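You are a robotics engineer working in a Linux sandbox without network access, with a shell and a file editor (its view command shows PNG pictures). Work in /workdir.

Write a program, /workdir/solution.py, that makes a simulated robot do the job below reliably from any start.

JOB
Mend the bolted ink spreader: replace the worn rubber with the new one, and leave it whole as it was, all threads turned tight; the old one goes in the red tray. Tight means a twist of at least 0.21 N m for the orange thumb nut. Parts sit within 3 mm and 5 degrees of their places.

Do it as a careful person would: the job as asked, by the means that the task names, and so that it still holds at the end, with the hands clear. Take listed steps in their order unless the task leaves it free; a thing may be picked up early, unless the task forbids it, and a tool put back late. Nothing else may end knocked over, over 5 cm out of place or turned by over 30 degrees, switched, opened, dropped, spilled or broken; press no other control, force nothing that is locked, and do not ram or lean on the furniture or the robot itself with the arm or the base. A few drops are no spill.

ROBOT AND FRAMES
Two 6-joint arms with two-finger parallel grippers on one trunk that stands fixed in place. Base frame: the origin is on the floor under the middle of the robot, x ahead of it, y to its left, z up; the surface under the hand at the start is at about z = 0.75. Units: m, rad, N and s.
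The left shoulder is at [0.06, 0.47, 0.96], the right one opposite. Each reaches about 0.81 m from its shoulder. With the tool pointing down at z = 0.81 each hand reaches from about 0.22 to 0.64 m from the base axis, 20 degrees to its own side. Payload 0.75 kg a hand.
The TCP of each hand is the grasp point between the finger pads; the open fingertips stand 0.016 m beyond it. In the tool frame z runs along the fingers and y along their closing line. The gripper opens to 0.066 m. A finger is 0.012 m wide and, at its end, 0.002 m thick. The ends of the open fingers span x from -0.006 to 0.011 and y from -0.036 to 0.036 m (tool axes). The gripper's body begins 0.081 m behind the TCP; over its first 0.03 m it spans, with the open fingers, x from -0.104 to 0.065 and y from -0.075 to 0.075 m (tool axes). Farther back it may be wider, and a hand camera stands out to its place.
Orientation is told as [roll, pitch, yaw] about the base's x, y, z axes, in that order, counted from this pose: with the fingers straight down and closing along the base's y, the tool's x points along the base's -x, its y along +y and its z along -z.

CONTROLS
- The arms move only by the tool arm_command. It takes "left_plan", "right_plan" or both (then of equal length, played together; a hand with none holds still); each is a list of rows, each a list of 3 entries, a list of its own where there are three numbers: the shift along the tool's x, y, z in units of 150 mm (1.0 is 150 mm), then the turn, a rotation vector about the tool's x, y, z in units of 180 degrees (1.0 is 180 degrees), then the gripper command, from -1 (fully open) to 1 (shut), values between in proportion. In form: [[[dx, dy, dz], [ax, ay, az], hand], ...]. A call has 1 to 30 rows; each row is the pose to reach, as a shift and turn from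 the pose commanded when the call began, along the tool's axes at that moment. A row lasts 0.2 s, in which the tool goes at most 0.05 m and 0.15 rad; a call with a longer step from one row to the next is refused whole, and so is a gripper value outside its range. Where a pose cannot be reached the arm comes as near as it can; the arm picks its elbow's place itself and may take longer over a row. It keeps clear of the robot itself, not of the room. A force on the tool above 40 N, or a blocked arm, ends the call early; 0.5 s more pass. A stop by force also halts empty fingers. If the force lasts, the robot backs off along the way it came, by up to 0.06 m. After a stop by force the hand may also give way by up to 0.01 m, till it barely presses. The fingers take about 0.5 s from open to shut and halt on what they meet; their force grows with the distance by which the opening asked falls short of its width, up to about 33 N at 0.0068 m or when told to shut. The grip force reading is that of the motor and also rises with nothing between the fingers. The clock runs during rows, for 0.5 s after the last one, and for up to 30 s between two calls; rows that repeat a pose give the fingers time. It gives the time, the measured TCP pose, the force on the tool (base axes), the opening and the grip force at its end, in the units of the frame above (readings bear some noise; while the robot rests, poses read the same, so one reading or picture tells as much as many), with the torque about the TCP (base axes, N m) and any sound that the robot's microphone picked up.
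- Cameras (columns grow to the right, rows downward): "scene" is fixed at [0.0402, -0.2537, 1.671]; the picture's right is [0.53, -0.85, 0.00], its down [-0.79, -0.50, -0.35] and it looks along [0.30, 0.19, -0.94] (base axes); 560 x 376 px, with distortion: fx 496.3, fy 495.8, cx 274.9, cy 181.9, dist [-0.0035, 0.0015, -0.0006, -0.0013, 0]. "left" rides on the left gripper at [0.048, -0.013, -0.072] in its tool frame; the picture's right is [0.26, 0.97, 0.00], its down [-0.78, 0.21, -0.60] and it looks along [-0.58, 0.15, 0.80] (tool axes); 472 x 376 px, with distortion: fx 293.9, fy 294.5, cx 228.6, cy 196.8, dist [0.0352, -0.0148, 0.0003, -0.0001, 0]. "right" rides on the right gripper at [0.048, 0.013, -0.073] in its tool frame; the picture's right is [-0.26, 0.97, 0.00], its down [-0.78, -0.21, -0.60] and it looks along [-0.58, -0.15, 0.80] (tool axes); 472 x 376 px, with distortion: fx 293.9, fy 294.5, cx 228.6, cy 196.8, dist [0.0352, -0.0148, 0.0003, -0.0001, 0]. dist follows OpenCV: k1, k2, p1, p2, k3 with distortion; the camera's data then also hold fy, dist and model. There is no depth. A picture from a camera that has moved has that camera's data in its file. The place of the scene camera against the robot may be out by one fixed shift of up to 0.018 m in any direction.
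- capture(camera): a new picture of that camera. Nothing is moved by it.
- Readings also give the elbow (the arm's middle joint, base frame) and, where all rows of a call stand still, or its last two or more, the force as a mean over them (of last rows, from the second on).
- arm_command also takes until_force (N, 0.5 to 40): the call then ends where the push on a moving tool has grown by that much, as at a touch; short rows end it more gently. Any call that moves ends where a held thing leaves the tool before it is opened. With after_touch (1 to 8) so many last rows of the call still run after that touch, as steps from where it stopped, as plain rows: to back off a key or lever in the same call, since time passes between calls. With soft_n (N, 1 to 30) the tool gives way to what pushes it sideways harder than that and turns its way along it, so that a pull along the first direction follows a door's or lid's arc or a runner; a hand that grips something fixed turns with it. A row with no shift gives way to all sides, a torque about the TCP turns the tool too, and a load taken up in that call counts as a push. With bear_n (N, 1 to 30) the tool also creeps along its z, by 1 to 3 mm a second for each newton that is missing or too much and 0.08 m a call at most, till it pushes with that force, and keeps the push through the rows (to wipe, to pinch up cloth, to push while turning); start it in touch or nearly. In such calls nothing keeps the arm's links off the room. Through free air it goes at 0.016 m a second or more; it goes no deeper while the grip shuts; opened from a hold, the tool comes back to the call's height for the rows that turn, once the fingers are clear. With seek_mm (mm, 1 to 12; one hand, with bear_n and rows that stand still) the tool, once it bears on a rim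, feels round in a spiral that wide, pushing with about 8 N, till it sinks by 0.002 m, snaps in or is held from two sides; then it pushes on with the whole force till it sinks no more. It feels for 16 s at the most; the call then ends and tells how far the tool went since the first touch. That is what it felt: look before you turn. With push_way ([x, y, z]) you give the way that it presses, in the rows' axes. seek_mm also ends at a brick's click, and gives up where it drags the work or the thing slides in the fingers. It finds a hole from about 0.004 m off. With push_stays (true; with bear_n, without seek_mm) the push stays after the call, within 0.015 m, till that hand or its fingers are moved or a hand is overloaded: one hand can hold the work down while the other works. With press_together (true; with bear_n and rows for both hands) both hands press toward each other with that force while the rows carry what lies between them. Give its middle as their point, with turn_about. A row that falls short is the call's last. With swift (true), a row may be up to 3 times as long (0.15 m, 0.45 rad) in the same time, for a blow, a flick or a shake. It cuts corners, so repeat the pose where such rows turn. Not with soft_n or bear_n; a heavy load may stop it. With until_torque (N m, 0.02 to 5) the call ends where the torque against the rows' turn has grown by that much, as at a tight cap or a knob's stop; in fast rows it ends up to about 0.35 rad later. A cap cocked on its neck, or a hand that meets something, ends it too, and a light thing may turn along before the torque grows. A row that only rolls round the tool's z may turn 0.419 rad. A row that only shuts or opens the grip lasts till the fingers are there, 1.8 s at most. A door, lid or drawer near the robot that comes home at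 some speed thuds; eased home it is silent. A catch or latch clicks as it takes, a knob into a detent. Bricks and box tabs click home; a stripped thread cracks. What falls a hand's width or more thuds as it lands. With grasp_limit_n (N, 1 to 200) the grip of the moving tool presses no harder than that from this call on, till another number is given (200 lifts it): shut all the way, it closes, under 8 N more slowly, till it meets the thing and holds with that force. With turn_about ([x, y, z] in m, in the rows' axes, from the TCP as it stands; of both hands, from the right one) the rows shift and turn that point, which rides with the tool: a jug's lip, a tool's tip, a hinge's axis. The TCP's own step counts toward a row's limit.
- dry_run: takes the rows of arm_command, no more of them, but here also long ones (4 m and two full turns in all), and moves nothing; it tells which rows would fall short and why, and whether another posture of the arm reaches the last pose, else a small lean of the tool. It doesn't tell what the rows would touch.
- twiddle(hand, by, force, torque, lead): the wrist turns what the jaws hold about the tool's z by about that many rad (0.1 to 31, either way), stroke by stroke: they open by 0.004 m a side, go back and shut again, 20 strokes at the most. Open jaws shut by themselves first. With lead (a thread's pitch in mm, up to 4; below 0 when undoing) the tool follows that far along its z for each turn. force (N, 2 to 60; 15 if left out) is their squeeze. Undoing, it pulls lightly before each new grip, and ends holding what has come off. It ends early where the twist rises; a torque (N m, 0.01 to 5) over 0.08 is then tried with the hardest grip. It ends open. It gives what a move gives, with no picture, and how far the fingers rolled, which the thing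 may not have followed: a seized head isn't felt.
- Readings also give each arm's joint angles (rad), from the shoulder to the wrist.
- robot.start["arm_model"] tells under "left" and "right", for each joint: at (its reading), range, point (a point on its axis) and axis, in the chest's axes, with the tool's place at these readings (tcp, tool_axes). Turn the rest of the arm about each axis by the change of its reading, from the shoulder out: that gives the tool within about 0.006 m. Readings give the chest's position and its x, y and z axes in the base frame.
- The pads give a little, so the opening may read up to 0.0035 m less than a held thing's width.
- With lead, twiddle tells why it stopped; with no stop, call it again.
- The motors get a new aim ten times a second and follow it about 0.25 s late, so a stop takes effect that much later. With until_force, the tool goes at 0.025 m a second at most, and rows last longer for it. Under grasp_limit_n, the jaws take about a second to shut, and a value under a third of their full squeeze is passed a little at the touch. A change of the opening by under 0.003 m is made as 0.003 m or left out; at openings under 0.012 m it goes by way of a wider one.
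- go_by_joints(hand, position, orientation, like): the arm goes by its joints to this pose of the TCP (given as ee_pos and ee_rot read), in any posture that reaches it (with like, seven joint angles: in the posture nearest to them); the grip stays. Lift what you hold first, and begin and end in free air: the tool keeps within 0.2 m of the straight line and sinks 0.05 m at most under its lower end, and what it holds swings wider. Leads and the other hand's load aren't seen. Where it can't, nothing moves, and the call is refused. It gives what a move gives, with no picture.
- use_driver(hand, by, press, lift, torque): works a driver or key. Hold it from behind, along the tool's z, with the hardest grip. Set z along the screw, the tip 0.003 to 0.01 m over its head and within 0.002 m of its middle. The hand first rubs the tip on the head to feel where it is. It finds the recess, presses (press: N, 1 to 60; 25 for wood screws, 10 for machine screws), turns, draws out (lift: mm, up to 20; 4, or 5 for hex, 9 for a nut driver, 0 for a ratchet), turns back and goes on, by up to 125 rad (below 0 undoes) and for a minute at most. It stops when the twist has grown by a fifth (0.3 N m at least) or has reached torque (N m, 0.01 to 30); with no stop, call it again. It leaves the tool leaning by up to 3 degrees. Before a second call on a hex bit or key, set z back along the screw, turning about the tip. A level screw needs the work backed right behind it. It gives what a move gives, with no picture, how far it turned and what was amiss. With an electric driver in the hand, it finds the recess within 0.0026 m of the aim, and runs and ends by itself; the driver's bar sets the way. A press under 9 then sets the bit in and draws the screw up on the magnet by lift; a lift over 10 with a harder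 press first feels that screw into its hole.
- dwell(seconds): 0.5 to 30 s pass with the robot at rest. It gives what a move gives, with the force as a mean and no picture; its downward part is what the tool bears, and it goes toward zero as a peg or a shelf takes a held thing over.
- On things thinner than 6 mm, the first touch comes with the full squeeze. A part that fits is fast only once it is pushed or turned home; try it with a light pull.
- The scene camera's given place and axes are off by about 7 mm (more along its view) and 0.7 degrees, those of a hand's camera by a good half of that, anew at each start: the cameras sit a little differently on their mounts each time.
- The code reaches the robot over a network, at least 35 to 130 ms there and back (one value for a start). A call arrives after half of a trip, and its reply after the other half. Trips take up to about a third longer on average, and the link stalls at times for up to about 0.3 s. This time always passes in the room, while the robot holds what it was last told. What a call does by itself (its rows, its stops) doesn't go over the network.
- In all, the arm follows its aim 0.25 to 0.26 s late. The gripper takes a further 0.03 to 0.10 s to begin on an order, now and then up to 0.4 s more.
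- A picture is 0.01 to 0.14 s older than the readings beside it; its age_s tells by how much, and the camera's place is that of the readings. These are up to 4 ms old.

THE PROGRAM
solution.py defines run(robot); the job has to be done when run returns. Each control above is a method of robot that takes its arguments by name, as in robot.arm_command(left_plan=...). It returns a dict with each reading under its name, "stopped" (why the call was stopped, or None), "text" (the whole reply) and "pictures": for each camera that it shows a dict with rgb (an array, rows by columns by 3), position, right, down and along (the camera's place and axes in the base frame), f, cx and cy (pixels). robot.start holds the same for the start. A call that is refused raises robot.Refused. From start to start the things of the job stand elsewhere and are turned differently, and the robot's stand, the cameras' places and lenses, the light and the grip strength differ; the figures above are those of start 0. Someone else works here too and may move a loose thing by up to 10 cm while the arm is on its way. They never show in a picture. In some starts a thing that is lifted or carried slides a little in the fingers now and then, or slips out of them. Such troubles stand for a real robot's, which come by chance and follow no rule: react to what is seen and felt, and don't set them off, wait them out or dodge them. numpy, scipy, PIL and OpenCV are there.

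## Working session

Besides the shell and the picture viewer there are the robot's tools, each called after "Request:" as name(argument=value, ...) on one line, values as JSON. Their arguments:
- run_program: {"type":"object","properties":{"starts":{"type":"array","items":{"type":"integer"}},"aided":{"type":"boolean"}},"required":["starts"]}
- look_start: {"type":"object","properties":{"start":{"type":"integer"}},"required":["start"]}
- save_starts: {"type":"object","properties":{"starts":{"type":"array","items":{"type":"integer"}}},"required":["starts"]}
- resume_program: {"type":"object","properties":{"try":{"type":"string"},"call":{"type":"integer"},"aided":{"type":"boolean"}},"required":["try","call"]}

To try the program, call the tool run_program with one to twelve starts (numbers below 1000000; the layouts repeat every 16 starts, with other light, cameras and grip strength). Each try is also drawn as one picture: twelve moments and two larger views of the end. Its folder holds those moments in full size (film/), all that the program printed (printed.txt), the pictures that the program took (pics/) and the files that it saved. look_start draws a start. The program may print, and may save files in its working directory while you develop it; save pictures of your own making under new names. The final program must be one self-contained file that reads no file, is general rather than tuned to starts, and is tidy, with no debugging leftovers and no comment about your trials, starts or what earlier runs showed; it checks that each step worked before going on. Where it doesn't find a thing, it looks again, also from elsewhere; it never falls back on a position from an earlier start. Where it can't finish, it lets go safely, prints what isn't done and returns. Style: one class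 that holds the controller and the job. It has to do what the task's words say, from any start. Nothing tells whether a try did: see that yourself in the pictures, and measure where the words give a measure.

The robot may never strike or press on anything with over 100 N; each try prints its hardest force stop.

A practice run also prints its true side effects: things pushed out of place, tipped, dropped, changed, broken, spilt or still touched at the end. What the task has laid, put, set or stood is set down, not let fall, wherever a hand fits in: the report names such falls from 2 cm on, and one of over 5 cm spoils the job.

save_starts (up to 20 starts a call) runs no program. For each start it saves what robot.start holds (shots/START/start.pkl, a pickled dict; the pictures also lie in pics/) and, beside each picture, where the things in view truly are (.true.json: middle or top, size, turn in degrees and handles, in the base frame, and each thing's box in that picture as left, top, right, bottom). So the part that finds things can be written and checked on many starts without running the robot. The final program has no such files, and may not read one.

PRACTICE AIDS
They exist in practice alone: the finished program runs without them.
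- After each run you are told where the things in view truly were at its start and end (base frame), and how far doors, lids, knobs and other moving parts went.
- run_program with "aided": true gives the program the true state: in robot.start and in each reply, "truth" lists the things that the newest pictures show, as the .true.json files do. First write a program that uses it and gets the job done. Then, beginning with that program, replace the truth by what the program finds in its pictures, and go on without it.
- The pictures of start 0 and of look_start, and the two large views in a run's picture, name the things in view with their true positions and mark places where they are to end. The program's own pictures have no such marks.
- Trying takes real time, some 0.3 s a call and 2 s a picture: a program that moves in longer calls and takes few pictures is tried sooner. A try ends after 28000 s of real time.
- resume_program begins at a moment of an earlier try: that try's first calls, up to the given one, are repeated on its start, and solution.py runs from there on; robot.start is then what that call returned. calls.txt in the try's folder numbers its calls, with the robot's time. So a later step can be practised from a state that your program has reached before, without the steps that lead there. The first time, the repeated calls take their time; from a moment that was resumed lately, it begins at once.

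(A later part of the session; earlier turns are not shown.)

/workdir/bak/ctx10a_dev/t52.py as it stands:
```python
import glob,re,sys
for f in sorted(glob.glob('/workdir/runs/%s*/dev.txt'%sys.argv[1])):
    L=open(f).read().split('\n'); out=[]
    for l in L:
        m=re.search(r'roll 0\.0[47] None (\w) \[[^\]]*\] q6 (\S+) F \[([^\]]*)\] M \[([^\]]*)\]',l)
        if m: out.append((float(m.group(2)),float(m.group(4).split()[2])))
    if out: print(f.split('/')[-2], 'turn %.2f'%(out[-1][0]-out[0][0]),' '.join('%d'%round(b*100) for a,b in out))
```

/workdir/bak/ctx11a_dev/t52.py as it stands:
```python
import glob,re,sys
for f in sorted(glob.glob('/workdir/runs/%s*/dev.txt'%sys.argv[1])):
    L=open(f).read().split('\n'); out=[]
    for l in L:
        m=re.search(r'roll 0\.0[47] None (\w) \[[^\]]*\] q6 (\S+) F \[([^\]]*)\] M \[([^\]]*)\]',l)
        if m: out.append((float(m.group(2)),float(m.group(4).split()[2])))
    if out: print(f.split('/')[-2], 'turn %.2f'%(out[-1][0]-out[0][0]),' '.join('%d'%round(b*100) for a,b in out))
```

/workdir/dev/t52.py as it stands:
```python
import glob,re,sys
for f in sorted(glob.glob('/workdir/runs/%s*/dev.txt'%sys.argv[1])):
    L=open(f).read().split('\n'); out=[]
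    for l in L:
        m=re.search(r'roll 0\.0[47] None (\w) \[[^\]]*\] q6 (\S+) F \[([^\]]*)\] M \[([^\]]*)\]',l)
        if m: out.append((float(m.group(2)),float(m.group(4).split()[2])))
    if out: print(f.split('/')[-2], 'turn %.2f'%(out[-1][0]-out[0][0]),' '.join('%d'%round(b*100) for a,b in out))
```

```bash
cd /workdir; sed -n '228,369p' runs/042_start161/dev.txt | cut -c1-190
```

```text
[253 472s] settle x1 l [-0.33 -0.07  0.56 -0.13  0.44 -5.84] q6 -2.62 F [-1.1  0.3  0.3] M [0.12 0.04 0.01] w 43.7 0.0
[254 474s] move [-101.   74.   19.] l [-1.05  0.6  -1.55  1.38  4.05  3.71] q6 -2.63 F [-0.2  0.9 -0.4] M [-0.05 -0.04 -0.03] w 43.7 0.0
[255 475s] settle x1 l [ 0.13 -0.11 -0.99  0.12 -0.06  1.53] q6 -2.63 F [ 0.5 -1.8  0.1] M [0.08 0.04 0.01] w 43.7 0.0
[256 475s]   sight thumb nut 0.91 0.91 1.00 [-100.55   73.85   -0.73] [ -0.04   0.39 -45.47] 
[257 477s] shut l [-100.51   73.98   18.5 ] q6 -2.63 F [0.8 0.9 0.9] M [-0.11 -0.02  0.04] w 26.9 15.8
[258 480s] move [-101.   74.   89.] l [-0.08 -0.55 -0.05 -3.83 -2.27  2.52] q6 -2.63 F [ 1.2 -1.7 -0.9] M [0.09 0.09 0.06] w 26.9 16.3
[259 480s]   held thumb nut 0.92 0.75 [-0.9  -0.01 19.14] up [ -0.16   0.77 -57.29] 
[260 483s] move [ 17. -41.  87.] l [ 1.04 -1.87  2.77 -0.12  1.15 -4.65] q6 -2.58 F [ 2.1 -3.4  1.1] M [0.03 0.05 0.  ] w 26.9 15.8
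[261 483s]   held thumb nut 0.92 0.75 [-1.18 -0.01 19.44] up [ -0.01   0.93 -57.29] 
[261 483s]   sight spreader 0.82 0.59 0.92 [ 2.34 -2.05  1.46] [-0.27  0.04 -0.41] 
[262 485s] move [ 3. -3. 83.] l [-1.55  2.15 -5.6   4.27  4.76  6.47] q6 -2.57 F [ 0.1  0.7 -0.7] M [-0.04 -0.01 -0.03] w 26.9 15.6
[263 486s] move [ 3. -3. 77.] l [-0.07  0.25  1.15  4.   -1.84  0.43] q6 -2.56 F [ 0.8  0.5 -0.7] M [-0.01  0.01 -0.02] w 26.9 15.7
[263 486s] settle x0 l [-0.07  0.25  1.15  4.   -1.84  0.43] q6 -2.56 F [ 0.8  0.5 -0.7] M [-0.01  0.01 -0.02] w 26.9 15.7
[265 489s]    trace (0.6 -0.9 5.2) (0.3 -1.1 3.8)
[265 489s] creep [ 3. -3. 69.] None l [ 0.26 -1.08  3.79 -5.37 -3.21 -1.25] q6 -2.56 F [ 0.4 -0.5  1.9] M [0.05 0.09 0.  ] w 26.5 15.3
[266 490s] bear +1 l [ 3.33 -4.51 72.42] q6 -2.56 F [-0.8  0.1  8.7] M [ 0.13  0.11 -0.01] w 26.5 15.7
[267 490s]   held thumb nut 0.95 0.76 [-1.68  0.39 18.99] up [  1.68  -0.65 -57.27] 
[268 492s] bear -1 l [ 3.38 -4.49 72.55] q6 -2.56 F [ 1.3 -2.1  2.5] M [0.01 0.06 0.04] w 26.5 15.0
[268 492s] START_NUT False [ 2.74 -3.06 53.54]
[268 492s] TROUBLE the thumb nut does not get down to its place on the spreader
[270 494s]    trace (-1.1 1.4 -2.3)
[270 494s] creep [ 4. -4. 77.] None l [-1.15  1.37 -2.32  4.78  5.76 -1.13] q6 -2.56 F [ 2.  -1.7 -0.5] M [0.   0.02 0.03] w 26.5 14.9
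[271 496s] move [ 3. -3. 90.] l [-0.79  1.54 -4.75  8.03  4.03 -0.84] q6 -2.56 F [ 1.9 -1.8  0.1] M [0.05 0.11 0.04] w 26.5 14.8
[272 498s] move [ 18. -43.  87.] l [-0.44 -1.14  3.33 -2.96 -2.26 -4.54] q6 -2.61 F [-3.3  5.  -1.1] M [-0.1  -0.03  0.01] w 26.5 15.3
[273 498s]   held thumb nut 0.94 0.76 [-1.89  0.25 19.07] up [  2.17  -0.21 -57.26] 
[273 498s]   sight spreader 0.82 0.60 1.00 [ 1.92 -1.26  0.32] [-0.36 -0.05 -0.3 ] 
[274 500s] move [ 2. -2. 83.] l [ 0.62 -0.32 -1.08 -1.11 -3.09  5.59] q6 -2.59 F [-0.1 -0.6 -0.6] M [-0.05  0.01  0.03] w 26.5 15.1
[275 501s] move [ 2. -2. 77.] l [ 0.33 -0.94  3.06 -5.35 -1.2  -2.92] q6 -2.58 F [ 1.6 -4.  -0.4] M [0.01 0.01 0.  ] w 26.5 15.2
[280 508s] settle x5 l [ 0.06 -0.13 -0.67  0.05 -0.87 -2.65] q6 -2.58 F [ 0.2 -0.3 -1.2] M [-0.09 -0.05 -0.01] w 26.5 14.8
[284 514s]    trace (-0.1 -0.2 8.1) (0.8 -1.3 5.6) (0.1 -0.2 5.6) (0.7 -1.0 4.8)
[284 514s] creep [ 2. -2. 67.] None l [ 0.69 -0.97  4.81 -4.18 -2.66  7.39] q6 -2.59 F [ 0.8 -1.2  4.4] M [0.04 0.07 0.02] w 26.5 14.4
[285 515s] bear +1 l [ 3.03 -3.53 71.74] q6 -2.59 F [-1.4  0.9 10.4] M [ 0.17  0.07 -0.01] w 26.5 14.5
[286 515s]   held thumb nut 0.96 0.78 [-2.83  0.58 18.59] up [  6.    -1.4  -56.97] 
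[287 517s] bear -1 l [ 2.95 -3.52 71.88] q6 -2.58 F [-0.1 -1.1  2.9] M [0.09 0.03 0.  ] w 26.5 14.6
[287 517s] START_NUT False [ 2.48 -1.65 53.17]
[287 517s] TROUBLE the thumb nut does not get down to its place on the spreader
[289 519s]    trace (-1.2 -0.0 -2.2)
[289 519s] creep [ 4. -4. 76.] None l [-1.2  -0.01 -2.25  1.64  2.09 -0.61] q6 -2.58 F [ 1.6 -2.7 -0.1] M [ 0.11  0.09 -0.01] w 26.5 15.0
[290 521s] move [ 3. -4. 90.] l [-1.17  1.74 -3.72  9.82  7.85  6.55] q6 -2.59 F [-0.2  0.3 -1. ] M [-0.08 -0.08  0.04] w 26.5 14.9
[291 523s] move [ 32. -42.  87.] l [ 0.26 -0.05  3.35 -1.84 -0.65 -4.73] q6 -2.58 F [-1.6  3.7 -0.5] M [0.03 0.   0.03] w 26.5 15.1
[292 523s]   held thumb nut 0.88 0.72 [-2.73  0.49 18.33] up [  6.09  -1.18 -56.96] 
[292 523s]   sight spreader 0.80 0.58 1.00 [ 2.14 -1.6   0.59] [-0.46 -0.16 -0.3 ] 
[293 525s] move [ 2. -2. 83.] l [ 0.39  0.   -2.9  -0.98 -1.92  0.06] q6 -2.57 F [ 2.  -4.  -0.1] M [0.05 0.04 0.  ] w 26.5 14.3
[294 527s] move [ 2. -2. 77.] l [ 0.24 -0.6   2.5  -4.86 -1.31 -0.18] q6 -2.57 F [-0.9  1.  -1. ] M [-0.07 -0.05  0.  ] w 26.5 14.4
[298 532s] settle x4 l [ 0.05  0.29 -0.12  1.07 -0.88  2.3 ] q6 -2.58 F [ 1.2 -0.2 -0.7] M [-0.1  -0.08 -0.03] w 26.5 14.6
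[301 536s]    trace (-0.3 0.2 7.6) (-0.4 0.2 4.8) (-0.3 -0.6 1.5)
[301 536s] creep [ 2. -2. 67.] None l [-0.26 -0.55  1.52 -3.33  1.09 -3.46] q6 -2.57 F [-1.5  3.2  2.6] M [-0.1   0.03  0.03] w 26.5 14.5
[302 538s] bear +1 l [ 1.96 -2.32 67.86] q6 -2.57 F [-5.1  5.3 10.2] M [-0.03  0.02  0.01] w 26.5 14.5
[303 538s]   held thumb nut 0.92 0.76 [-3.09  0.63 18.61] up [  6.52  -1.58 -56.91] 
[304 541s] arm_command {'until_torque': 0.2} STOP: None | left joints allow a turn about the tool's z of: [2.618, -3.491]
[304 541s] roll 3.00 None l [ 1.34  0.92 62.93] q6 0.42 F [-2.2  5.5  8. ] M [0.09 0.15 0.02] w 25.4 15.0
[305 542s] bear -1 l [ 1.49  0.95 63.08] q6 0.42 F [-0.5  1.8  2.2] M [0.22 0.14 0.01] w 25.4 15.4
[305 542s] START_NUT True [ 3.09 -3.82 44.89]
[307 545s] move [ 2. -1. 86.] l [-1.42  1.83 -1.36  4.46  3.29  1.  ] q6 0.42 F [-2.   2.8 -0.9] M [-0.11 -0.06  0.03] w 44.1 0.1
[308 545s]   sight thumb nut 0.91 0.91 1.00 [ 1.72 -0.96 48.81] [ -1.3    0.51 176.03] 
[310 548s] move [ 2. -1. 89.] l [-0.42 -1.98  0.68 -2.53 -3.75 -3.28] q6 0.38 F [ 0.6  1.3 -1.3] M [0.01 0.   0.01] w 44.1 0.1
[311 548s]   sight thumb nut 0.90 0.90 1.00 [ 1.38 -0.92 48.86] [ -0.76   0.32 175.98] 
[313 552s] roll -3.13 None l [ 2.13 -3.18 90.34] q6 -2.74 F [ 1.3 -1.7  0.4] M [0.09 0.05 0.01] w 40.2 0.1
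[314 554s] move [ 1. -1. 68.] l [-0.59 -0.95  0.65 -1.29  4.48  6.84] q6 -2.75 F [-0.6  0.3  0. ] M [0.04 0.04 0.  ] w 40.2 0.1
[316 557s] settle x2 l [ 0.14 -0.19  0.28  1.72 -0.95 -1.13] q6 -2.74 F [ 1.1 -2.1  0.9] M [-0.03  0.   -0.02] w 40.2 0.1
[317 559s] shut l [ 1.4  -0.66 68.2 ] q6 -2.74 F [ 2.7 -4.   0. ] M [0.13 0.08 0.01] w 25.4 11.6
[318 560s] bear +1 l [ 1.44 -0.96 68.01] q6 -2.74 F [-0.3 -0.6  8. ] M [0.2  0.14 0.02] w 25.4 12.9
[319 564s] arm_command {'until_torque': 0.1} STOP: None | left joints allow a turn about the tool's z of: [0.175, -5.76]
[319 564s] roll 5.50 None l [ 1.07 -0.53 66.75] q6 2.75 F [-0.3 -0.9  9.7] M [ 0.12 -0.02  0.05] w 25.4 12.5
[320 565s] bear -1 l [ 0.92 -0.41 67.13] q6 2.75 F [ 1.9 -4.   1.1] M [ 0.05 -0.06  0.01] w 25.4 12.2
[322 570s] roll -5.50 None l [ 1.15 -0.95 66.85] q6 -2.74 F [ 4.2 -4.8 -0.7] M [ 0.08  0.02 -0.05] w 40.6 0.1
[322 570s] settle x0 l [-0.24 -0.03 -0.14  3.35  0.86  0.  ] q6 -2.74 F [ 4.2 -4.8 -0.7] M [ 0.08  0.02 -0.05] w 40.6 0.1
[323 572s] shut l [ 1.14 -0.78 66.58] q6 -2.75 F [ 2.6 -4.6 -0.8] M [0.06 0.03 0.01] w 25.4 12.8
[324 573s] bear +1 l [ 1.41 -0.82 66.34] q6 -2.75 F [ 0.8 -1.1  9.2] M [0.22 0.07 0.01] w 25.4 13.0
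[325 577s] arm_command {'until_torque': 0.1} STOP: None | left joints allow a turn about the tool's z of: [0.175, -5.76]
[325 577s] roll 5.50 None l [ 0.94 -0.42 65.57] q6 2.75 F [-1.7  2.2  6. ] M [ 0.01 -0.23 -0.01] w 25.4 12.6
[326 578s] bear -1 l [ 0.92 -0.27 65.78] q6 2.75 F [ 3.7 -4.8 -0.2] M [ 0.03 -0.04  0.05] w 25.4 13.2
[328 583s] roll -5.50 None l [ 0.76 -0.38 65.5 ] q6 -2.74 F [ 0.1 -1.5 -0.7] M [-0.05  0.02  0.  ] w 40.2 0.1
[328 583s] settle x0 l [-0.62  0.54 -1.09  6.38  4.12  0.01] q6 -2.74 F [ 0.1 -1.5 -0.7] M [-0.05  0.02  0.  ] w 40.2 0.1
[329 585s] shut l [ 0.77 -0.41 65.92] q6 -2.74 F [ 0.7 -1.6  0.3] M [-0.09 -0.04  0.02] w 25.4 12.8
[330 586s] bear +1 l [ 0.89 -0.42 65.56] q6 -2.74 F [ 0.7 -0.9  4.1] M [ 0.14  0.05 -0.03] w 25.4 12.5
[331 590s] arm_command {'until_torque': 0.1} STOP: None | left joints allow a turn about the tool's z of: [0.175, -5.76]
[331 590s] roll 5.50 None l [ 0.96 -0.29 64.39] q6 2.75 F [ 0.6 -0.7  5.4] M [ 0.19 -0.11  0.02] w 25.4 13.1
[332 591s] bear -1 l [ 1.01  0.21 64.82] q6 2.75 F [ 1.4 -1.   0.5] M [-0.08 -0.06  0.  ] w 25.4 12.8
[334 596s] roll -5.50 None l [ 0.61  0.22 65.04] q6 -2.74 F [ 2.2 -1.8 -2.4] M [ 0.03  0.   -0.01] w 40.2 0.1
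[336 599s] settle x2 l [-0.5   0.54  0.83  2.56  1.64 -1.75] q6 -2.74 F [ 0.4 -1.7 -1.6] M [ 0.07  0.08 -0.01] w 40.2 0.1
[337 601s] shut l [ 1.   -0.58 67.7 ] q6 -2.74 F [-1.6  1.7  0. ] M [-0.08 -0.05 -0.02] w 25.4 12.8
[338 602s] bear +1 l [ 1.3  -0.74 67.47] q6 -2.74 F [-2.8  3.4  4.1] M [ 0.15 -0.02  0.02] w 25.4 12.7
[339 609s] arm_command {'until_torque': 0.1} STOP: None | left joints allow a turn about the tool's z of: [0.175, -5.76]
[339 609s] roll 5.50 None l [ 2.2  -1.15 66.6 ] q6 2.75 F [ 1.  -0.6  5.5] M [ 0.16 -0.12  0.  ] w 25.4 12.3
[340 610s] bear -1 l [ 1.75 -0.52 66.82] q6 2.76 F [ 0.4 -1.5  0. ] M [-0.03 -0.1   0.01] w 25.4 12.3
[342 615s] roll -5.51 None l [ 1.55 -0.58 65.58] q6 -2.74 F [ 0.4 -1.  -1.2] M [-0.08 -0.02  0.02] w 40.2 0.1
[342 615s] settle x0 l [ 0.17  0.34 -1.01  2.37  0.01 -0.  ] q6 -2.74 F [ 0.4 -1.  -1.2] M [-0.08 -0.02  0.02] w 40.2 0.1
[343 617s] shut l [ 1.05 -0.3  65.69] q6 -2.75 F [-0.6 -1.1 -0.1] M [-0.11 -0.08  0.07] w 25.4 12.6
[344 618s] bear +1 l [ 1.15 -0.15 65.54] q6 -2.75 F [-2.4  2.4  2. ] M [-0.01 -0.2   0.02] w 25.4 12.3
[345 624s] arm_command {'until_torque': 0.1} STOP: None | left joints allow a turn about the tool's z of: [0.175, -5.76]
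[345 624s] roll 5.50 None l [ 1.3  -0.03 64.51] q6 2.74 F [-1.3 -0.2  2.6] M [ 0.2  -0.07  0.06] w 25.4 13.3
[346 626s] bear -1 l [ 1.24 -0.07 64.8 ] q6 2.75 F [ 1.4 -2.4 -0.3] M [ 0.25 -0.01  0.04] w 25.4 12.8
[348 630s] roll -5.50 None l [ 0.74 -0.52 65.88] q6 -2.74 F [ 2.8 -3.2 -1.1] M [0.07 0.07 0.05] w 40.2 0.0
[348 630s] settle x0 l [-0.64  0.4  -0.71  3.9   5.9   0.01] q6 -2.74 F [ 2.8 -3.2 -1.1] M [0.07 0.07 0.05] w 40.2 0.0
[349 632s] shut l [ 0.86 -0.34 66.04] q6 -2.75 F [-0.5  1.6 -0.1] M [-0.14 -0.03  0.01] w 25.4 12.7
[350 634s] bear +1 l [ 1.25 -0.8  65.61] q6 -2.75 F [-0.1  1.   7. ] M [ 0.03  0.04 -0.01] w 25.4 13.2
[351 640s] arm_command {'until_torque': 0.1} STOP: None | left joints allow a turn about the tool's z of: [0.175, -5.76]
[351 640s] roll 5.50 None l [ 1.28  0.05 64.77] q6 2.74 F [-1.1  1.3  2.3] M [ 0.2  -0.03  0.02] w 25.4 13.0
[352 641s] bear -1 l [ 1.39  0.01 64.95] q6 2.75 F [-0.7  0.3  0.3] M [ 0.17 -0.2   0.02] w 25.4 12.5
[354 646s] roll -5.50 None l [ 1.56  0.22 64.9 ] q6 -2.74 F [ 0.9 -1.2 -0.7] M [-0.03 -0.02  0.02] w 40.2 0.1
[356 649s] settle x2 l [0.07 0.93 0.35 1.64 0.32 1.  ] q6 -2.74 F [ 1.9 -2.8 -0.7] M [0.08 0.11 0.01] w 40.2 0.0
[357 651s] shut l [ 1.26 -0.14 67.  ] q6 -2.74 F [ 2.1 -2.6 -0.6] M [0.05 0.11 0.01] w 25.4 12.2
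[358 652s] bear +1 l [ 1.44 -0.38 66.83] q6 -2.74 F [-0.3  1.   6.4] M [ 0.21  0.06 -0.01] w 25.4 12.7
[359 656s] arm_command {'until_torque': 0.1} STOP: stopped in row 12 (left hand): the torque grew by the amount asked; the commanded pose is now the measured one | left joints allow a turn a
[359 656s] roll 5.50 stopped in row 12 (left hand): the torque grew by the amount asked; the commanded pose is now the measured one l [ 1.13 -0.39 66.52] q6 -0.55 F [-1.4  1.2  0.2] M [ 0.05
[361 659s] move [ 1. -0. 86.] l [-0.86  2.   -6.28  9.63  3.13 -1.63] q6 -0.57 F [ 3.7 -3.8  0. ] M [0.1  0.07 0.02] w 44.5 0.0
[362 660s] move [ 1. -0. 86.] l [ 1.14 -1.7   0.97 -2.88 -2.42  4.05] q6 -0.58 F [ 3.5 -5.3 -0.3] M [0.09 0.05 0.03] w 44.5 0.0
[363 662s] move [ 1. -1. 89.] l [-0.59  0.35  1.   -1.78  2.38 -3.53] q6 -0.57 F [ 1.8 -1.7 -0.9] M [-0.02  0.03  0.01] w 44.5 0.1
[364 662s]   sight thumb nut 0.88 0.88 1.00 [ 0.94 -0.18 43.67] [ -0.93   0.2  139.34] 
[366 664s] roll 0.00 None l [ 0.75 -0.6  89.71] q6 -0.57 F [ 2.  -1.9 -0.3] M [0.02 0.05 0.02] w 40.2 0.1
[367 666s] move [ 1. -0. 67.] l [ 0.36 -0.33  1.39 -0.31 -1.37 -0.54] q6 -0.57 F [ 3.7 -4.4 -0.4] M [0.07 0.1  0.04] w 40.2 0.0
[367 666s] settle x0 l [ 0.36 -0.33  1.39 -0.31 -1.37 -0.54] q6 -0.57 F [ 3.7 -4.4 -0.4] M [0.07 0.1  0.04] w 40.2 0.0
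[368 667s] shut l [ 1.33 -0.46 68.14] q6 -0.57 F [ 3.9 -4.9  0. ] M [0.25 0.1  0.03] w 25.0 33.2
[369 669s] bear +1 l [ 1.4  -0.47 67.86] q6 -0.57 F [-2.9  3.5  4.4] M [-0.24 -0.09  0.03] w 25.0 33.3
[370 669s] roll 0.07 None l [ 1.47 -0.58 67.84] q6 -0.52 F [-2.2  3.4  5.9] M [-0.08  0.09  0.13] w 25.0 32.6
[371 670s] roll 0.07 None l [ 1.51 -0.7  67.7 ] q6 -0.45 F [ 1.2 -0.2  7.2] M [0.13 0.09 0.12] w 25.0 32.8
[372 671s] roll 0.07 None l [ 1.41 -0.49 67.56] q6 -0.37 F [-0.2 -0.9  8.3] M [0.17 0.09 0.08] w 25.0 32.7
[373 672s] roll 0.07 None l [ 1.46 -0.6  67.63] q6 -0.31 F [0.  0.2 7.9] M [0.21 0.05 0.15] w 25.0 33.0
[374 673s] roll 0.07 None l [ 1.45 -0.57 67.61] q6 -0.24 F [ 0.6 -0.4  8.1] M [0.2  0.07 0.14] w 25.0 33.1
[375 673s] roll 0.07 None l [ 1.41 -0.53 67.58] q6 -0.17 F [ 0.2 -0.6  8.3] M [0.19 0.09 0.17] w 25.0 33.1
[376 674s] roll 0.07 None l [ 1.39 -0.5  67.7 ] q6 -0.11 F [-0.7 -0.2  8.5] M [0.22 0.07 0.22] w 25.0 33.0
[377 675s] roll 0.07 None l [ 1.38 -0.54 67.72] q6 -0.04 F [0.1 0.  7.9] M [0.2  0.03 0.2 ] w 25.0 33.7
[378 676s] roll 0.07 None l [ 1.49 -0.52 67.75] q6 0.02 F [-0.7 -0.7  8.2] M [0.18 0.06 0.31] w 25.0 32.9
[379 677s] roll 0.04 None l [ 1.46 -0.63 67.69] q6 0.05 F [-0.2 -0.6  8.8] M [0.17 0.07 0.32] w 25.0 33.3
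[380 678s] roll 0.04 None l [ 1.52 -0.64 67.72] q6 0.09 F [-0.2 -0.4  8. ] M [0.18 0.07 0.29] w 25.0 32.7
[381 678s] roll 0.04 None l [ 1.61 -0.65 67.75] q6 0.12 F [-0.4 -0.3  7.2] M [0.17 0.08 0.36] w 25.0 33.6
[382 679s] roll 0.04 None l [ 1.44 -0.57 67.65] q6 0.15 F [-1.3  0.3  7.7] M [0.14 0.04 0.38] w 25.0 32.6
[383 680s] roll 0.04 None l [ 1.46 -0.62 67.69] q6 0.19 F [-0.2  1.   8. ] M [0.12 0.09 0.35] w 25.0 33.0
[384 681s] roll 0.04 None l [ 1.45 -0.59 67.71] q6 0.22 F [-0.5  0.1  7.6] M [0.13 0.1  0.34] w 25.0 32.8
[385 682s] roll 0.04 None l [ 1.45 -0.46 67.58] q6 0.25 F [-0.7 -0.3  8.1] M [0.15 0.09 0.41] w 25.0 33.2
[386 682s] roll 0.04 None l [ 1.3  -0.74 67.66] q6 0.28 F [-0.3 -0.3  7.2] M [0.18 0.06 0.46] w 25.0 33.1
[387 684s] bear -1 l [ 1.12 -0.49 67.81] q6 0.30 F [ 1.9 -3.   2.2] M [ 0.17 -0.17  0.39] w 25.0 33.2
[389 687s] move [ 1. -1. 86.] l [-1.54  1.96 -2.03  8.92  6.45 -0.44] q6 0.34 F [-1.4  1.8 -1.6] M [-0.1  -0.05  0.  ] w 44.1 0.1
[390 688s] move [ 1. -0. 89.] l [ 0.88 -0.9  -1.05 -3.18 -3.25 -1.09] q6 0.34 F [ 2.9 -3.4 -1.9] M [0.08 0.02 0.04] w 44.1 0.0
[391 688s]   sight thumb nut 0.89 0.89 1.00 [ 0.96 -0.1  43.25] [ -0.76   0.02 135.56] 
[391 688s] MARK s10
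[392 690s] move [ -3.  28. 132.] l [ 1.2  -0.49  2.37 -9.63 -5.62  1.16] q6 0.34 F [ 3.4 -4.5  0. ] M [ 0.02 -0.01 -0.02] w 44.1 0.0
[393 690s]   sight spreader 0.80 0.65 1.00 [0.65 0.05 0.77] [ 0.47  0.52 -0.6 ] 
[393 690s] MARK s11
[395 695s] move [-92. 402. 237.] l [ -2.43  -0.98   2.22 -14.42  -4.08  -0.48] q6 0.31 F [-1.1  0.5 -1.5] M [ 0.03 -0.04 -0.02] w 44.1 0.0
[395 695s] MARK s12
```

```bash
cd /workdir; sed -n '272,300p' runs/042_start167/dev.txt | cut -c1-190; echo; sed -n '272,303p' runs/042_start164/dev.txt | cut -c1-190; cat dev/c1_arm.py
```

```text
[332 620s] roll 5.50 None l [ 0.82 -0.6  65.08] q6 2.74 F [-3.3  3.7  2.9] M [ 0.08 -0.17  0.01] w 25.5 12.8
[333 622s] bear -1 l [ 0.37 -0.02 65.24] q6 2.74 F [ 1.5 -2.2 -0.2] M [0.12 0.01 0.  ] w 25.5 12.3
[335 626s] roll -5.50 None l [-0.04 -0.71 65.35] q6 -2.74 F [-0.8  0.  -1.5] M [-0.09 -0.03  0.  ] w 40.5 0.0
[336 628s] settle x1 l [ 0.24 -0.73 -1.47 -2.77 -1.97  3.7 ] q6 -2.74 F [ 5.8 -5.3 -1.1] M [0.04 0.02 0.02] w 40.5 0.2
[337 630s] shut l [ 1.05 -0.55 65.75] q6 -2.74 F [ 0.5 -2.4 -0.5] M [ 0.07 -0.07 -0.04] w 25.5 12.0
[338 631s] bear +1 l [ 1.1  -0.48 65.48] q6 -2.74 F [-6.   6.2  3.2] M [-0.12 -0.23  0.05] w 25.5 12.3
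[339 634s] arm_command {'until_torque': 0.1} STOP: stopped in row 14 (left hand): the torque grew by the amount asked; the commanded pose is now the measured one | left joints allow a turn a
[339 634s] roll 5.50 stopped in row 14 (left hand): the torque grew by the amount asked; the commanded pose is now the measured one l [-0.34 -0.31 65.13] q6 -0.33 F [-0.8  0.9  0.6] M [-0.03
[341 638s] move [-0. -0. 86.] l [-1.38  1.61 -6.93  8.8   8.17 -0.55] q6 -0.36 F [-1.2  1.3 -2. ] M [-0.03 -0.11  0.  ] w 44.5 0.0
[342 639s] move [-0. -0. 86.] l [ 0.35 -0.12  2.19 -1.92 -0.52 -1.32] q6 -0.36 F [-3.3  3.3 -2.2] M [-0.03 -0.07 -0.03] w 44.5 0.1
[343 640s] move [ 1. -0. 89.] l [ 0.48  0.07 -2.08  2.58 -0.78  2.04] q6 -0.36 F [ 0.5 -1.4 -0.3] M [-0.09 -0.05 -0.01] w 44.5 0.0
[344 640s]   sight thumb nut 0.87 0.87 1.00 [-0.33  0.17 43.79] [   0.57   -0.54 -139.22] 
[346 643s] roll -0.00 None l [ 1.42 -0.06 88.51] q6 -0.36 F [-2.1  3.2 -1.1] M [-0.03 -0.07 -0.02] w 40.5 0.1
[347 644s] move [-0.  0. 67.] l [ 0.41  0.3  -1.88 -2.44 -1.14 -0.12] q6 -0.36 F [ 2.3 -2.4 -0.6] M [ 0.03 -0.03 -0.01] w 40.5 0.0
[349 647s] settle x2 l [-0.36  0.61 -0.71  0.88  1.7   1.63] q6 -0.36 F [ 1.5 -2.1 -1.1] M [0.1  0.04 0.  ] w 40.5 0.1
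[350 649s] shut l [-1.13  0.26 65.99] q6 -0.36 F [ 2.  -2.1  0.1] M [-0.01 -0.04  0.  ] w 25.2 33.0
[351 650s] bear +1 l [-0.95  0.37 65.52] q6 -0.36 F [-6.   6.3  2.2] M [-0.3  -0.09 -0.03] w 25.2 32.9
[352 651s] roll 0.07 None l [-0.48 -0.19 65.67] q6 -0.32 F [-1.1  1.   4.6] M [-0.17 -0.01  0.23] w 25.2 33.2
[353 651s] roll 0.07 None l [-0.38 -0.01 65.55] q6 -0.24 F [ 0.4 -0.4 10.3] M [0.25 0.26 0.06] w 24.8 33.3
[354 652s] roll 0.07 None l [-0.42 -0.   65.5 ] q6 -0.17 F [ 0.7 -0.7  8.9] M [0.19 0.22 0.07] w 24.8 32.9
[355 653s] roll 0.07 None l [-0.56  0.21 65.65] q6 -0.13 F [-5.8  6.3  2. ] M [-0.11 -0.06  0.4 ] w 24.8 33.0
[356 654s] roll 0.04 None l [-0.36  0.14 65.35] q6 -0.08 F [ 1.6 -1.8  6.1] M [0.17 0.16 0.18] w 24.8 33.0
[357 654s] roll 0.04 None l [-0.38  0.06 65.42] q6 -0.03 F [ 3.6 -3.7  9.2] M [0.25 0.21 0.09] w 24.8 32.8
[358 655s] roll 0.07 None l [-0.49  0.2  65.54] q6 0.00 F [-6.5  5.1  3.5] M [-0.02  0.    0.53] w 24.8 33.3
[359 656s] bear -1 l [-0.31  0.64 65.92] q6 0.02 F [-0.1  0.3  0.2] M [-0.14 -0.01  0.29] w 24.8 33.5
[361 659s] move [-0.  0. 86.] l [-0.59  0.44 -3.17  0.24 -0.01  1.02] q6 0.06 F [ 5.6 -7.7 -1.1] M [0.05 0.1  0.04] w 43.9 0.1
[362 661s] move [-0.  0. 89.] l [ 0.23  0.24  5.71  0.96 -0.06 -1.95] q6 0.06 F [-2.6  2.8 -1. ] M [ 0.   -0.05 -0.02] w 43.9 0.0
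[363 661s]   sight thumb nut 0.93 0.93 1.00 [-0.1   0.63 43.9 ] [   0.22   -0.48 -155.57] 
[363 661s] MARK s10

[315 597s] shut r [-2.04 -0.99 67.36] q6 -2.75 F [2.2 1.6 0. ] M [-0.06  0.11  0.02] w 26.6 16.2
[316 598s] bear +1 r [-1.72 -0.8  67.37] q6 -2.75 F [-4.  -6.2  7.3] M [ 0.02 -0.1   0.02] w 26.6 16.1
[317 602s] arm_command {'until_torque': 0.1} STOP: stopped in row 16 (right hand): the torque grew by the amount asked; the commanded pose is now the measured one | right joints allow a turn
[317 602s] roll 5.50 stopped in row 16 (right hand): the torque grew by the amount asked; the commanded pose is now the measured one r [-0.84 -1.52 67.07] q6 -0.03 F [-6.3 -8.1  0.3] M [ 0.0
[319 605s] move [-0. -1. 86.] r [-1.3  -1.43 -2.64 -4.1   3.18  3.93] q6 -0.04 F [-0.9 -1.6 -0.6] M [-0.02  0.11 -0.02] w 43.4 0.0
[320 606s] move [-1. -1. 89.] r [ 0.61  0.07 -0.3   0.91 -0.55  4.01] q6 -0.04 F [-0.9 -1.6 -0.7] M [ 0.05 -0.03  0.  ] w 43.4 0.0
[321 606s]   sight thumb nut 0.91 0.91 1.00 [-0.09 -0.7  43.85] [  0.23  -0.67 -46.  ] 
[323 609s] roll -0.00 None r [-0.42 -0.17 90.61] q6 -0.04 F [-4.4 -5.1 -0.9] M [ 0.03 -0.04 -0.01] w 39.6 0.0
[324 611s] move [-0. -1. 67.] r [ 0.04  0.33 -1.85 -0.14 -2.53 -1.06] q6 -0.04 F [ 0.5  1.5 -0.5] M [ 0.07 -0.02  0.  ] w 39.6 0.1
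[325 612s] settle x1 r [-0.37  0.61 -0.85  1.58  1.11 -0.55] q6 -0.04 F [ 1.   1.4 -1.5] M [ 0.05 -0.01 -0.02] w 39.6 0.1
[326 614s] shut r [-0.69 -0.61 66.26] q6 -0.04 F [-0.5 -1.   1.2] M [ 0.12 -0.08  0.  ] w 25.2 32.7
[327 615s] bear +1 r [-0.56 -0.87 66.39] q6 -0.04 F [-3.7 -5.1  5. ] M [ 0.13 -0.03  0.  ] w 25.2 33.5
[328 616s] roll 0.07 None r [-0.46 -0.72 66.44] q6 0.02 F [-4.4 -7.   6. ] M [ 0.26 -0.1   0.14] w 25.2 33.2
[329 617s] roll 0.07 None r [-0.48 -0.65 66.32] q6 0.09 F [0.7 0.8 8.4] M [0.   0.26 0.06] w 25.2 32.7
[330 618s] roll 0.07 None r [-0.43 -0.53 66.18] q6 0.15 F [1.9 1.3 8.9] M [-0.04  0.24  0.09] w 25.2 32.9
[331 618s] roll 0.07 None r [-0.08 -0.17 66.35] q6 0.22 F [1.7 1.1 6.9] M [-0.25  0.19  0.14] w 25.2 33.1
[332 619s] roll 0.07 None r [-0.12  0.07 66.51] q6 0.28 F [-5.9 -6.   4.3] M [ 0.27 -0.13  0.21] w 25.2 33.1
[333 620s] roll 0.07 None r [-0.22 -0.15 66.08] q6 0.37 F [-0.4 -0.9  8.9] M [0.   0.14 0.07] w 25.2 33.0
[334 621s] roll 0.07 None r [-0.26  0.13 66.39] q6 0.44 F [-2.  -2.9  6.9] M [ 0.08 -0.05  0.09] w 25.2 33.0
[335 622s] roll 0.07 None r [-0.21  0.22 66.34] q6 0.47 F [-4.3 -8.   4.1] M [ 0.33 -0.09  0.4 ] w 25.2 33.3
[336 623s] roll 0.04 None r [-0.26  0.18 66.47] q6 0.50 F [-5.7 -8.4  4.4] M [ 0.35 -0.08  0.38] w 25.2 32.9
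[337 624s] roll 0.04 None r [-0.24  0.08 66.24] q6 0.57 F [-4.6 -5.1  3.1] M [ 0.23 -0.06  0.18] w 25.2 33.0
[338 624s] roll 0.04 None r [-0.27 -0.05 66.3 ] q6 0.57 F [-3.7 -6.3  5.2] M [ 0.34 -0.01  0.45] w 25.2 33.0
[339 625s] roll 0.04 None r [-0.33 -0.14 66.26] q6 0.65 F [ 3.4  5.4 10.2] M [-0.33  0.21  0.13] w 25.2 33.2
[340 626s] roll 0.04 None r [-0.19  0.07 66.43] q6 0.67 F [ 0.9 -0.5  7.7] M [ 0.04 -0.02  0.18] w 25.2 33.4
[341 627s] roll 0.07 None r [-0.26 -0.03 66.38] q6 0.69 F [-4.9 -7.2  2.7] M [ 0.19 -0.09  0.61] w 25.2 33.3
[342 628s] bear -1 r [-0.52  0.09 66.07] q6 0.71 F [4.1 4.6 0.2] M [0.01 0.11 0.51] w 25.2 32.8
[344 631s] move [-0.  0. 86.] r [-0.79 -0.71 -1.4  -2.05  2.36  3.53] q6 0.76 F [ 0.6  1.3 -1.2] M [ 0.08 -0.03  0.01] w 44.2 0.1
[345 632s] move [-0. -1. 89.] r [ 1.01 -0.28  0.45  3.62 -1.16 -1.86] q6 0.76 F [ 0.7 -0.5 -0.8] M [0.01 0.01 0.  ] w 44.2 0.1
[346 632s]   sight thumb nut 0.89 0.89 1.00 [-0.77  0.43 44.28] [ -0.1   -0.54 -43.17] 
[346 632s] MARK s10
[347 636s] move [-24.  13. 132.] r [-0.93  0.6   2.59  2.31 -2.89  1.26] q6 1.53 F [-2.8 -3.5 -1.5] M [ 0.04 -0.03 -0.01] w 44.2 0.0


# ---------------------------------------------------------------- the job

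CLEAR = 0.068                                                 # height that passes over everything at the jig
CLOSE = np.array([6 * MM, 6 * MM, 5 * MM, 0.02, 0.02, 0.05])  # doubts about a thing's pose
NEAR = np.array([0.012, 0.012, 0.012, 0.12, 0.1, 0.12])
LOOSE = np.array([0.015, 0.015, 0.02, 0.25, 0.3, 0.12])
LEVEL = np.array([1, 1, 4 * MM, 0.02, 0.02, 1])
UPRIGHT = np.array([1, 1, 1, 1, 0.02, 1])
IN_JIG = np.array([5 * MM, 5 * MM, 2 * MM, 0.012, 0.012, 0.04])
SEATED = np.array([3.5 * MM, 3.5 * MM, 3 * MM, 0.045, 0.09, 0.045])
BENCH_FRONT = -0.17
BENCH_SPOTS = [(0.0, 0.0), (0.0, 0.25), (0.0, -0.25), (0.0, 0.45), (0.0, -0.45)]
SWING = 2.75                                                  # the wrist's roll to either side in a stroke
PITCH = 1 * MM
SNUG, TIGHT = 0.1, 0.4                                        # torque readings, N m; they include the wrist's friction


class Trouble(Exception):
    """A step did not work."""


class SpreaderRepair:
    """Arm control, perception and the job. Poses are in the spreader's frame: x away from the robot, z up."""

    def __init__(self, robot):
        self.robot = robot
        self.readings = dict(robot.start)
        self.arms = {side: make_arm(robot.start, side) for side in ("left", "right")}
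        self.main = self.working = None
        self.spreader = make_thing("spreader", spreader_shape(3), solids=JIG_SOLIDS + OFF_BENCH)
        self.handle = make_thing("handle", None, (40, 140, 16), 6, 52)
        self.tray = make_thing("red tray", tray_shape(), solids=TRAY_SOLIDS)
        self.nut = make_thing("thumb nut", nut_shape(), (27, 27, 16), 3, 44, (3, 6, 8, 100, 100, 400))
        self.bar = make_thing("clamp bar", slab_shape(24, 10, [0], STEEL, np.pi), (24, 140, 10), opening=40)
        self.bar_on_edge = make_thing("clamp bar", slab_shape(10, 24, [], STEEL, np.pi), (10, 140, 24), 17.5, 24,
                                      (2, 4, 2, 25, 20, 30))
        self.worn, self.new = (make_thing(name, slab_shape(46, 9, [11], tint, 2 * np.pi), (46, 140, 9), opening=62)
                               for name, tint in (("worn rubber", OCHRE), ("new rubber", GREEN)))
        self.tray.most_doubt, self.bar_on_edge.most_doubt, self.bar_on_edge.well_seen = LEVEL, UPRIGHT, 0.9

    # ------------------------------------------------------------ readings

    def call(self, control, **arguments):
        reply = getattr(self.robot, control)(**arguments)
        self.readings.update(reply)
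        return reply

    def reading(self, arm, name):
        return np.array(self.readings[f"{arm.side}_{name}"], float)

    def width(self, arm):
        return float(self.reading(arm, "grip_width"))

    def read_pose(self, arm):
        axes = Rotation.from_euler("xyz", self.reading(arm, "ee_rot")).as_matrix()
        return pose(axes @ DOWNWARD[:3, :3], self.reading(arm, "ee_pos"))

    def joints(self, arm):
        """The joint readings, sharpened by the pose reading."""
        joints = self.reading(arm, "joint angles")[arm.used]
        frame, jacobian = forward(arm, joints)
        weights = 1 / np.repeat([0.2 * MM, 0.6 * MM], 3)
        matrix = np.vstack([jacobian * weights[:, None], np.eye(6) / (0.6 * MM)])
        error = np.r_[base_gap(frame, self.read_pose(arm)) * weights, np.zeros(6)]
        return joints + np.linalg.lstsq(matrix, error, rcond=None)[0]

    def tool(self, arm):
        return true_forward(arm, self.joints(arm))[0]

    def twist(self, arm):
        """The torque against tightening."""
        return float(self.reading(arm, "torque")[2])

    def wrist(self, arm):
        """The wrist's roll about the tool's z."""
        return arm.handed * self.joints(arm)[5]

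    # ------------------------------------------------------------ motion

    def command(self, arm, steps, **options):
        """Play steps (shift and turn along the tool's axes) from the pose last commanded."""
        rows = [[(step[:3] / 0.15).tolist(), (step[3:] / np.pi).tolist(), arm.grip] for step in steps]
        stopped = self.call("arm_command", **{f"{arm.side}_plan": rows}, **options)["stopped"]
        if stopped and "until_torque" not in options:
            raise Trouble(f"the {arm.side} arm was stopped: {stopped}")
        return stopped

    def path_to(self, arm, target, stride):
        """Joint readings along a straight line to the target, the wrist turning the way that it can."""
        joints, start = self.joints(arm), self.tool(arm)
        end = solve_joints(arm, target, joints)
        if end is None:
            raise Trouble(f"a place is out of the {arm.side} arm's reach")
        roll = arm.handed * (wrapped(end[5]) - joints[5])
        way = base_gap(start, target @ spin(z=-roll))
        count = int(max(1, np.ceil(length(way[:3]) / stride), np.ceil((length(way[3:]) + abs(roll)) / 0.12)))
        path = []
        for part in np.arange(1, count + 1) / count:
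            between = pose(turn(part * way[3:]) @ start[:3, :3], start[:3, 3] + part * way[:3]) @ spin(z=part * roll)
            joints = solve_joints(arm, between, joints)
            if joints is None:
                raise Trouble(f"a path leaves the {arm.side} arm's reach")
            path.append(joints)
        return path

    def follow(self, arm, path):
        """Lead the joints through a path, each a dead band ahead of where it is to be, then ease off."""
        last = self.joints(arm)
        origin, aims = forward(arm, last)[0], []
        reach = length((forward(arm, path[-1])[0][:3, 3] - arm.points[1])[:2])
        slack = (RAMP_SLACK if len(path) > 2 else STEP_SLACK) + reach * REACH_SLACK
        for joints in path:
            aims.append(joints + slack * np.clip((joints - last) * len(path) / (1.5 * MM), -1, 1))
            last = joints
        aims += [aims[-1], aims[-1], path[-1]]
        self.command(arm, [gap(origin, forward(arm, aim)[0]) for aim in aims])

    def move(self, arm, target, stride=0.03):
        for _ in range(5):
            path = self.path_to(arm, target, stride)
            self.follow(arm, path[:24])
            if len(path) <= 24:
                return

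    def settle(self, arm, target, aside=0.6 * MM, height=1.2 * MM, tries=6):
        """Inch onto a target, leaving small errors to the light joints; gives up if something is in the way."""
        scale, pressed = np.array([aside, aside, height, 0.012, 0.012, 0.007]), 0.0
        for attempt in range(tries):
            joints = self.joints(arm)
            frame, jacobian = true_forward(arm, joints)
            error = base_gap(frame, target) / scale
            pressed += error[2] * height
            if length(error[:2]) < 1 and np.abs(error[2:]).max() < 1 or attempt and pressed < -0.012:
                return
            matrix = np.vstack([jacobian / scale[:, None], np.diag([1, 2, 1, 0.5, 0.5, 0.3]) / 0.03])
            step = np.linalg.lstsq(matrix, np.r_[error, np.zeros(6)], rcond=None)[0]
            self.follow(arm, [joints + 0.8 * step * min(1.0, 0.03 / np.abs(step).max())])

    def creep(self, arm, target, way):
        """Go along a way to the target in short steps that mend sideways errors; stops where it is blocked."""
        left = count = int(max(1, round(length(way) / (3.5 * MM))))
        halts, lagging = 4 * (way[2] < 0), False
        while left:
            joints = self.joints(arm)
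            frame, jacobian = true_forward(arm, joints)
            step = 0.6 * base_gap(frame, shift(*-way * left / count) @ target)
            lagged, lagging = lagging, step[2] < -0.6 * 5.5 * MM
            if lagged and lagging:
                return
            if lagging:
                step[2] = -2 * MM
            elif halts and count - left < 3 and length(step[:2]) > 0.6 * 1.1 * MM:
                step[2], halts = max(step[2], 0), halts - 1
            else:
                step[:3], left = step[:3] + way / count, left - 1
            self.follow(arm, [joints + np.linalg.solve(jacobian, step)])

    def roll(self, arm, angle, pace=0.41, **options):
        """Turn the wrist alone."""
        count = max(1, int(np.ceil(abs(angle) / pace)))
        return self.command(arm, [np.r_[np.zeros(5), angle * (i + 1) / count] for i in range(count)], **options)

    def bear(self, arm, sign):
        """Begin (+1) or cease (-1) to bear lightly on what the hand grips, with the shoulder alone."""
        joints = self.joints(arm)
        frame, jacobian = forward(arm, joints)
        lean = -sign * np.sign(jacobian[2, 1]) * BEARING
        self.command(arm, [gap(frame, forward(arm, joints + part * lean)[0]) for part in (1 / 3, 2 / 3, 1)])

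    def open_to(self, arm, width):
        arm.held, arm.grip = None, float(np.clip(1 - 2 * width / 0.066, -1, 1))
        self.command(arm, [np.zeros(6)] * 3)

    def shut(self, arm, force=200):
        arm.grip = 1.0
        self.command(arm, [np.zeros(6)] * 3, grasp_limit_n=force)

    def raised(self, arm, target, height=CLEAR):
        """The target, lifted as far as needed for the fingertips and their load to be at this height."""
        points = np.array([(0, 0.033, 0.016), (0, -0.033, 0.016)])
        if arm.held:
            points = np.vstack([points, carry(arm.hold, arm.held.corners)])
        return shift(z=max(0.0, height - carry(target, points)[:, 2].min())) @ target

    def draw_off(self, arm):
        """If the held part is on the posts, draw it up off them.

        The hand bears a little away from the robot: a handle dragged up that way falls back into its jig.
        """
        x, y, z = (inverse(self.spreader.frame) @ self.tool(arm) @ arm.hold)[:3, 3]
        if abs(x + 5 * MM) < 0.012 and abs(y) < 8 * MM and z < STUD_TOP:
            way = self.spreader.frame[:3, 2] * (STUD_TOP + 2 * MM - z)
            self.creep(arm, shift(*way) @ shift(x=1 * MM) @ self.tool(arm), way)

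    def rise(self, arm):
        """Go straight up till the hand and its load clear the bench."""
        if arm.held:
            self.draw_off(arm)
        target = self.raised(arm, self.tool(arm))
        for _ in range(3):
            if target[2, 3] - self.tool(arm)[2, 3] > 4 * MM:
                self.move(arm, shift(z=2 * MM) @ target, 8 * MM if arm.held else 0.015)

    def travel(self, arm, target):
        """Go over the top of things to above the target, the other arm out of the way."""
        if self.working is not arm:
            self.park(self.other(arm))
            self.working = arm
        self.rise(arm)
        self.move(arm, self.raised(arm, target))

    def other(self, arm):
        return self.arms["right" if arm.side == "left" else "left"]

    def park(self, arm):
        sign = 1 if arm.side == "left" else -1
        self.rise(arm)
        self.move(arm, arm.base @ hand_pose(0.3, 0.44 * sign, TABLE + 0.24, -0.5 * sign), 0.04)
```

```bash
cd /workdir; ls runs | sed 's/_start.*//' | uniq -c | tr '\n' ' '; echo; grep -il "crack" runs/*/dev.txt runs/*/printed.txt | head; cat dev/t48.py; python3 dev/t52.py 03 | tail -40; python3 dev/t52.py 041
```

```text
      1 002       4 003       2 004       2 005       1 006       1 007       1 008       1 009       1 010       2 011       4 012       2 013       1 014       2 015       4 016      12 017      10 021       1 022      12 023      10 024       1 025       1 026       1 027       1 028       8 029       1 030       1 031       1 032      12 033      12 034       2 035       1 036       1 037       1 038       1 039       1 040      12 041      12 042 
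import sys,pickle,glob
from core import *
np.set_printoptions(precision=1, suppress=True, linewidth=200)
def rp(r,s):
    return pose(Rotation.from_euler('xyz',r[s+'_ee_rot']).as_matrix()@DOWNWARD[:3,:3],r[s+'_ee_pos'])
def track(run):
    log=pickle.load(open(f'/workdir/runs/{run}/log.pkl','rb'))
    start=pickle.load(open(sorted(glob.glob('/workdir/shots/*/start.pkl'))[0],'rb'))
    arms={s:make_arm(start,s) for s in('left','right')}
    for a in arms.values(): a.base=np.eye(4)
    cmd={}; out=[]; prev=None
    for n,c,k,r in log:
        if c=='arm_command':
            s='left' if 'left_plan' in k else 'right'; a=arms[s]; rows=k[s+'_plan']
            if s not in cmd: cmd[s]=None
            last=np.r_[np.array(rows[-1][0])*.15,np.array(rows[-1][1])*np.pi]
            m=rp(r,s)
            if cmd[s] is None: cmd[s]=nudged(rp(prev,s),last) if prev else m
            else: cmd[s]=nudged(cmd[s],last)
            if r['stopped'] or 'bear_n' in k: cmd[s]=m
            q=np.array(r[s+'_joint angles'])[a.used]
            f,J=forward(a,q)
            e=base_gap(cmd[s],m); dq=np.linalg.solve(J,e)
            out.append(dict(n=n,s=s,rows=len(rows),last=last,e=e,dq=dq,m=m,F=np.array(r[s+'_contact_force']),M=np.array(r[s+'_torque']),q=q,J=J,w=r[s+'_grip_width'],stop=bool(r['stopped']),t=r['clock'],k=k))
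        if 'left_ee_pos' in r: prev=r
    return out
if __name__=='__main__':
    for o in track(sys.argv[1]):
        if int(sys.argv[2])<=o['n']<=int(sys.argv[3]):
            tau=o['J'].T@np.r_[o['F'],o['M']]
            print(o['n'],o['s'][0],'%2d'%o['rows'],'cmd dz %5.1f roll %4.1f'%(-o['last'][2]*1e3,o['last'][5]),'z %.1f'%(o['m'][2,3]*1e3-750),'m-c',o['e'][:3]*1e3,'dq',o['dq']*1e3,'tau',(tau*10).round(),'w%.0f'%(o['w']*1e3),'STOP'*o['stop'])
031_start114 turn 0.43 18 20 22 30 31 33 36 32 42 40
032_start117 turn 0.57 11 18 15 18 28 31 30 32 35 35 41 40
035_start135 turn 0.58 3 16 19 8 24 26 31 36 36 38 37 41 49
041_start132 turn 0.74 8 7 12 17 18 19 17 25 39 40 39 32 38 38 47
041_start135 turn 0.71 7 7 4 5 1 3 5 1 5 1 4 3 5 6 4 3 2 3 2 2 4 3 2 5 3 2 3 3 5 1 5 6 5 9 14 13 25 31 22 30 23 21 21 24 61
041_start139 turn 0.48 2 13 12 21 21 29 46 31 43 38
041_start143 turn 0.61 19 14 15 11 11 24 43 34 22 15 44 43
041_start144 turn 1.24 8 10 7 10 15 9 11 11 13 13 19 29 29 36 23 22 29 39 36 30 36 40 42
041_start146 turn 0.20 31 36 36 34 39 41 40
041_start148 turn 0.90 9 9 15 20 25 26 30 38 30 38 34 40 38 35 21 33 42 38 33 41 49
041_start151 turn 0.68 36 7 23 5 34 17 22 26 16 31 48 29 47 28 43 52
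041_start154 turn 1.46 9 3 8 7 2 3 10 8 3 9 10 12 8 12 14 23 25 26 29 35 40 38 37 40 44
041_start155 turn 1.18 0 6 7 4 7 6 5 6 13 11 10 14 20 18 22 22 23 32 51
041_start158 turn 1.46 3 5 6 5 5 4 8 7 12 5 8 3 7 7 14 11 21 26 22 33 30 35 36 41 47
041_start159 turn 0.34 24 25 30 21 34 40 43
```

```bash
cd /workdir; for e in dev/e{1,2,3,4,5,6,7,8,9,10,11,12,13,14,21,23,24,25,26,27}.py; do echo "== $e: $(grep -c . $e) lines; $(grep -o 'twiddle[^)]*)' $e | head -3 | tr '\n' ' ')"; done; grep -l "twiddle" runs/*/calls.txt | head -20; ls *.md notes* 2>/dev/null; ls
```

```text
== dev/e1.py: 14 lines; 
== dev/e2.py: 18 lines; 
== dev/e3.py: 19 lines; 
== dev/e4.py: 15 lines; 
== dev/e5.py: 15 lines; 
== dev/e6.py: 34 lines; twiddle', hand=arm.side, by=-6.28, force=25, lead=-1.0) twiddled', T) 
== dev/e7.py: 12 lines; twiddle', hand=arm.side, by=-25, force=15, lead=-1.0) twiddled', T) 
== dev/e8.py: 27 lines; 
== dev/e9.py: 37 lines; 
== dev/e10.py: 13 lines; 
== dev/e11.py: 16 lines; 
== dev/e12.py: 12 lines; 
== dev/e13.py: 34 lines; 
== dev/e14.py: 18 lines; 
== dev/e21.py: 7 lines; 
== dev/e23.py: 11 lines; 
== dev/e24.py: 21 lines; 
== dev/e25.py: 9 lines; 
== dev/e26.py: 21 lines; 
== dev/e27.py: 10 lines; 
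runs/007_start0/calls.txt
runs/008_start0/calls.txt
bak
dev
pics
runs
shots
solution.py
start0
truth.txt
v
```

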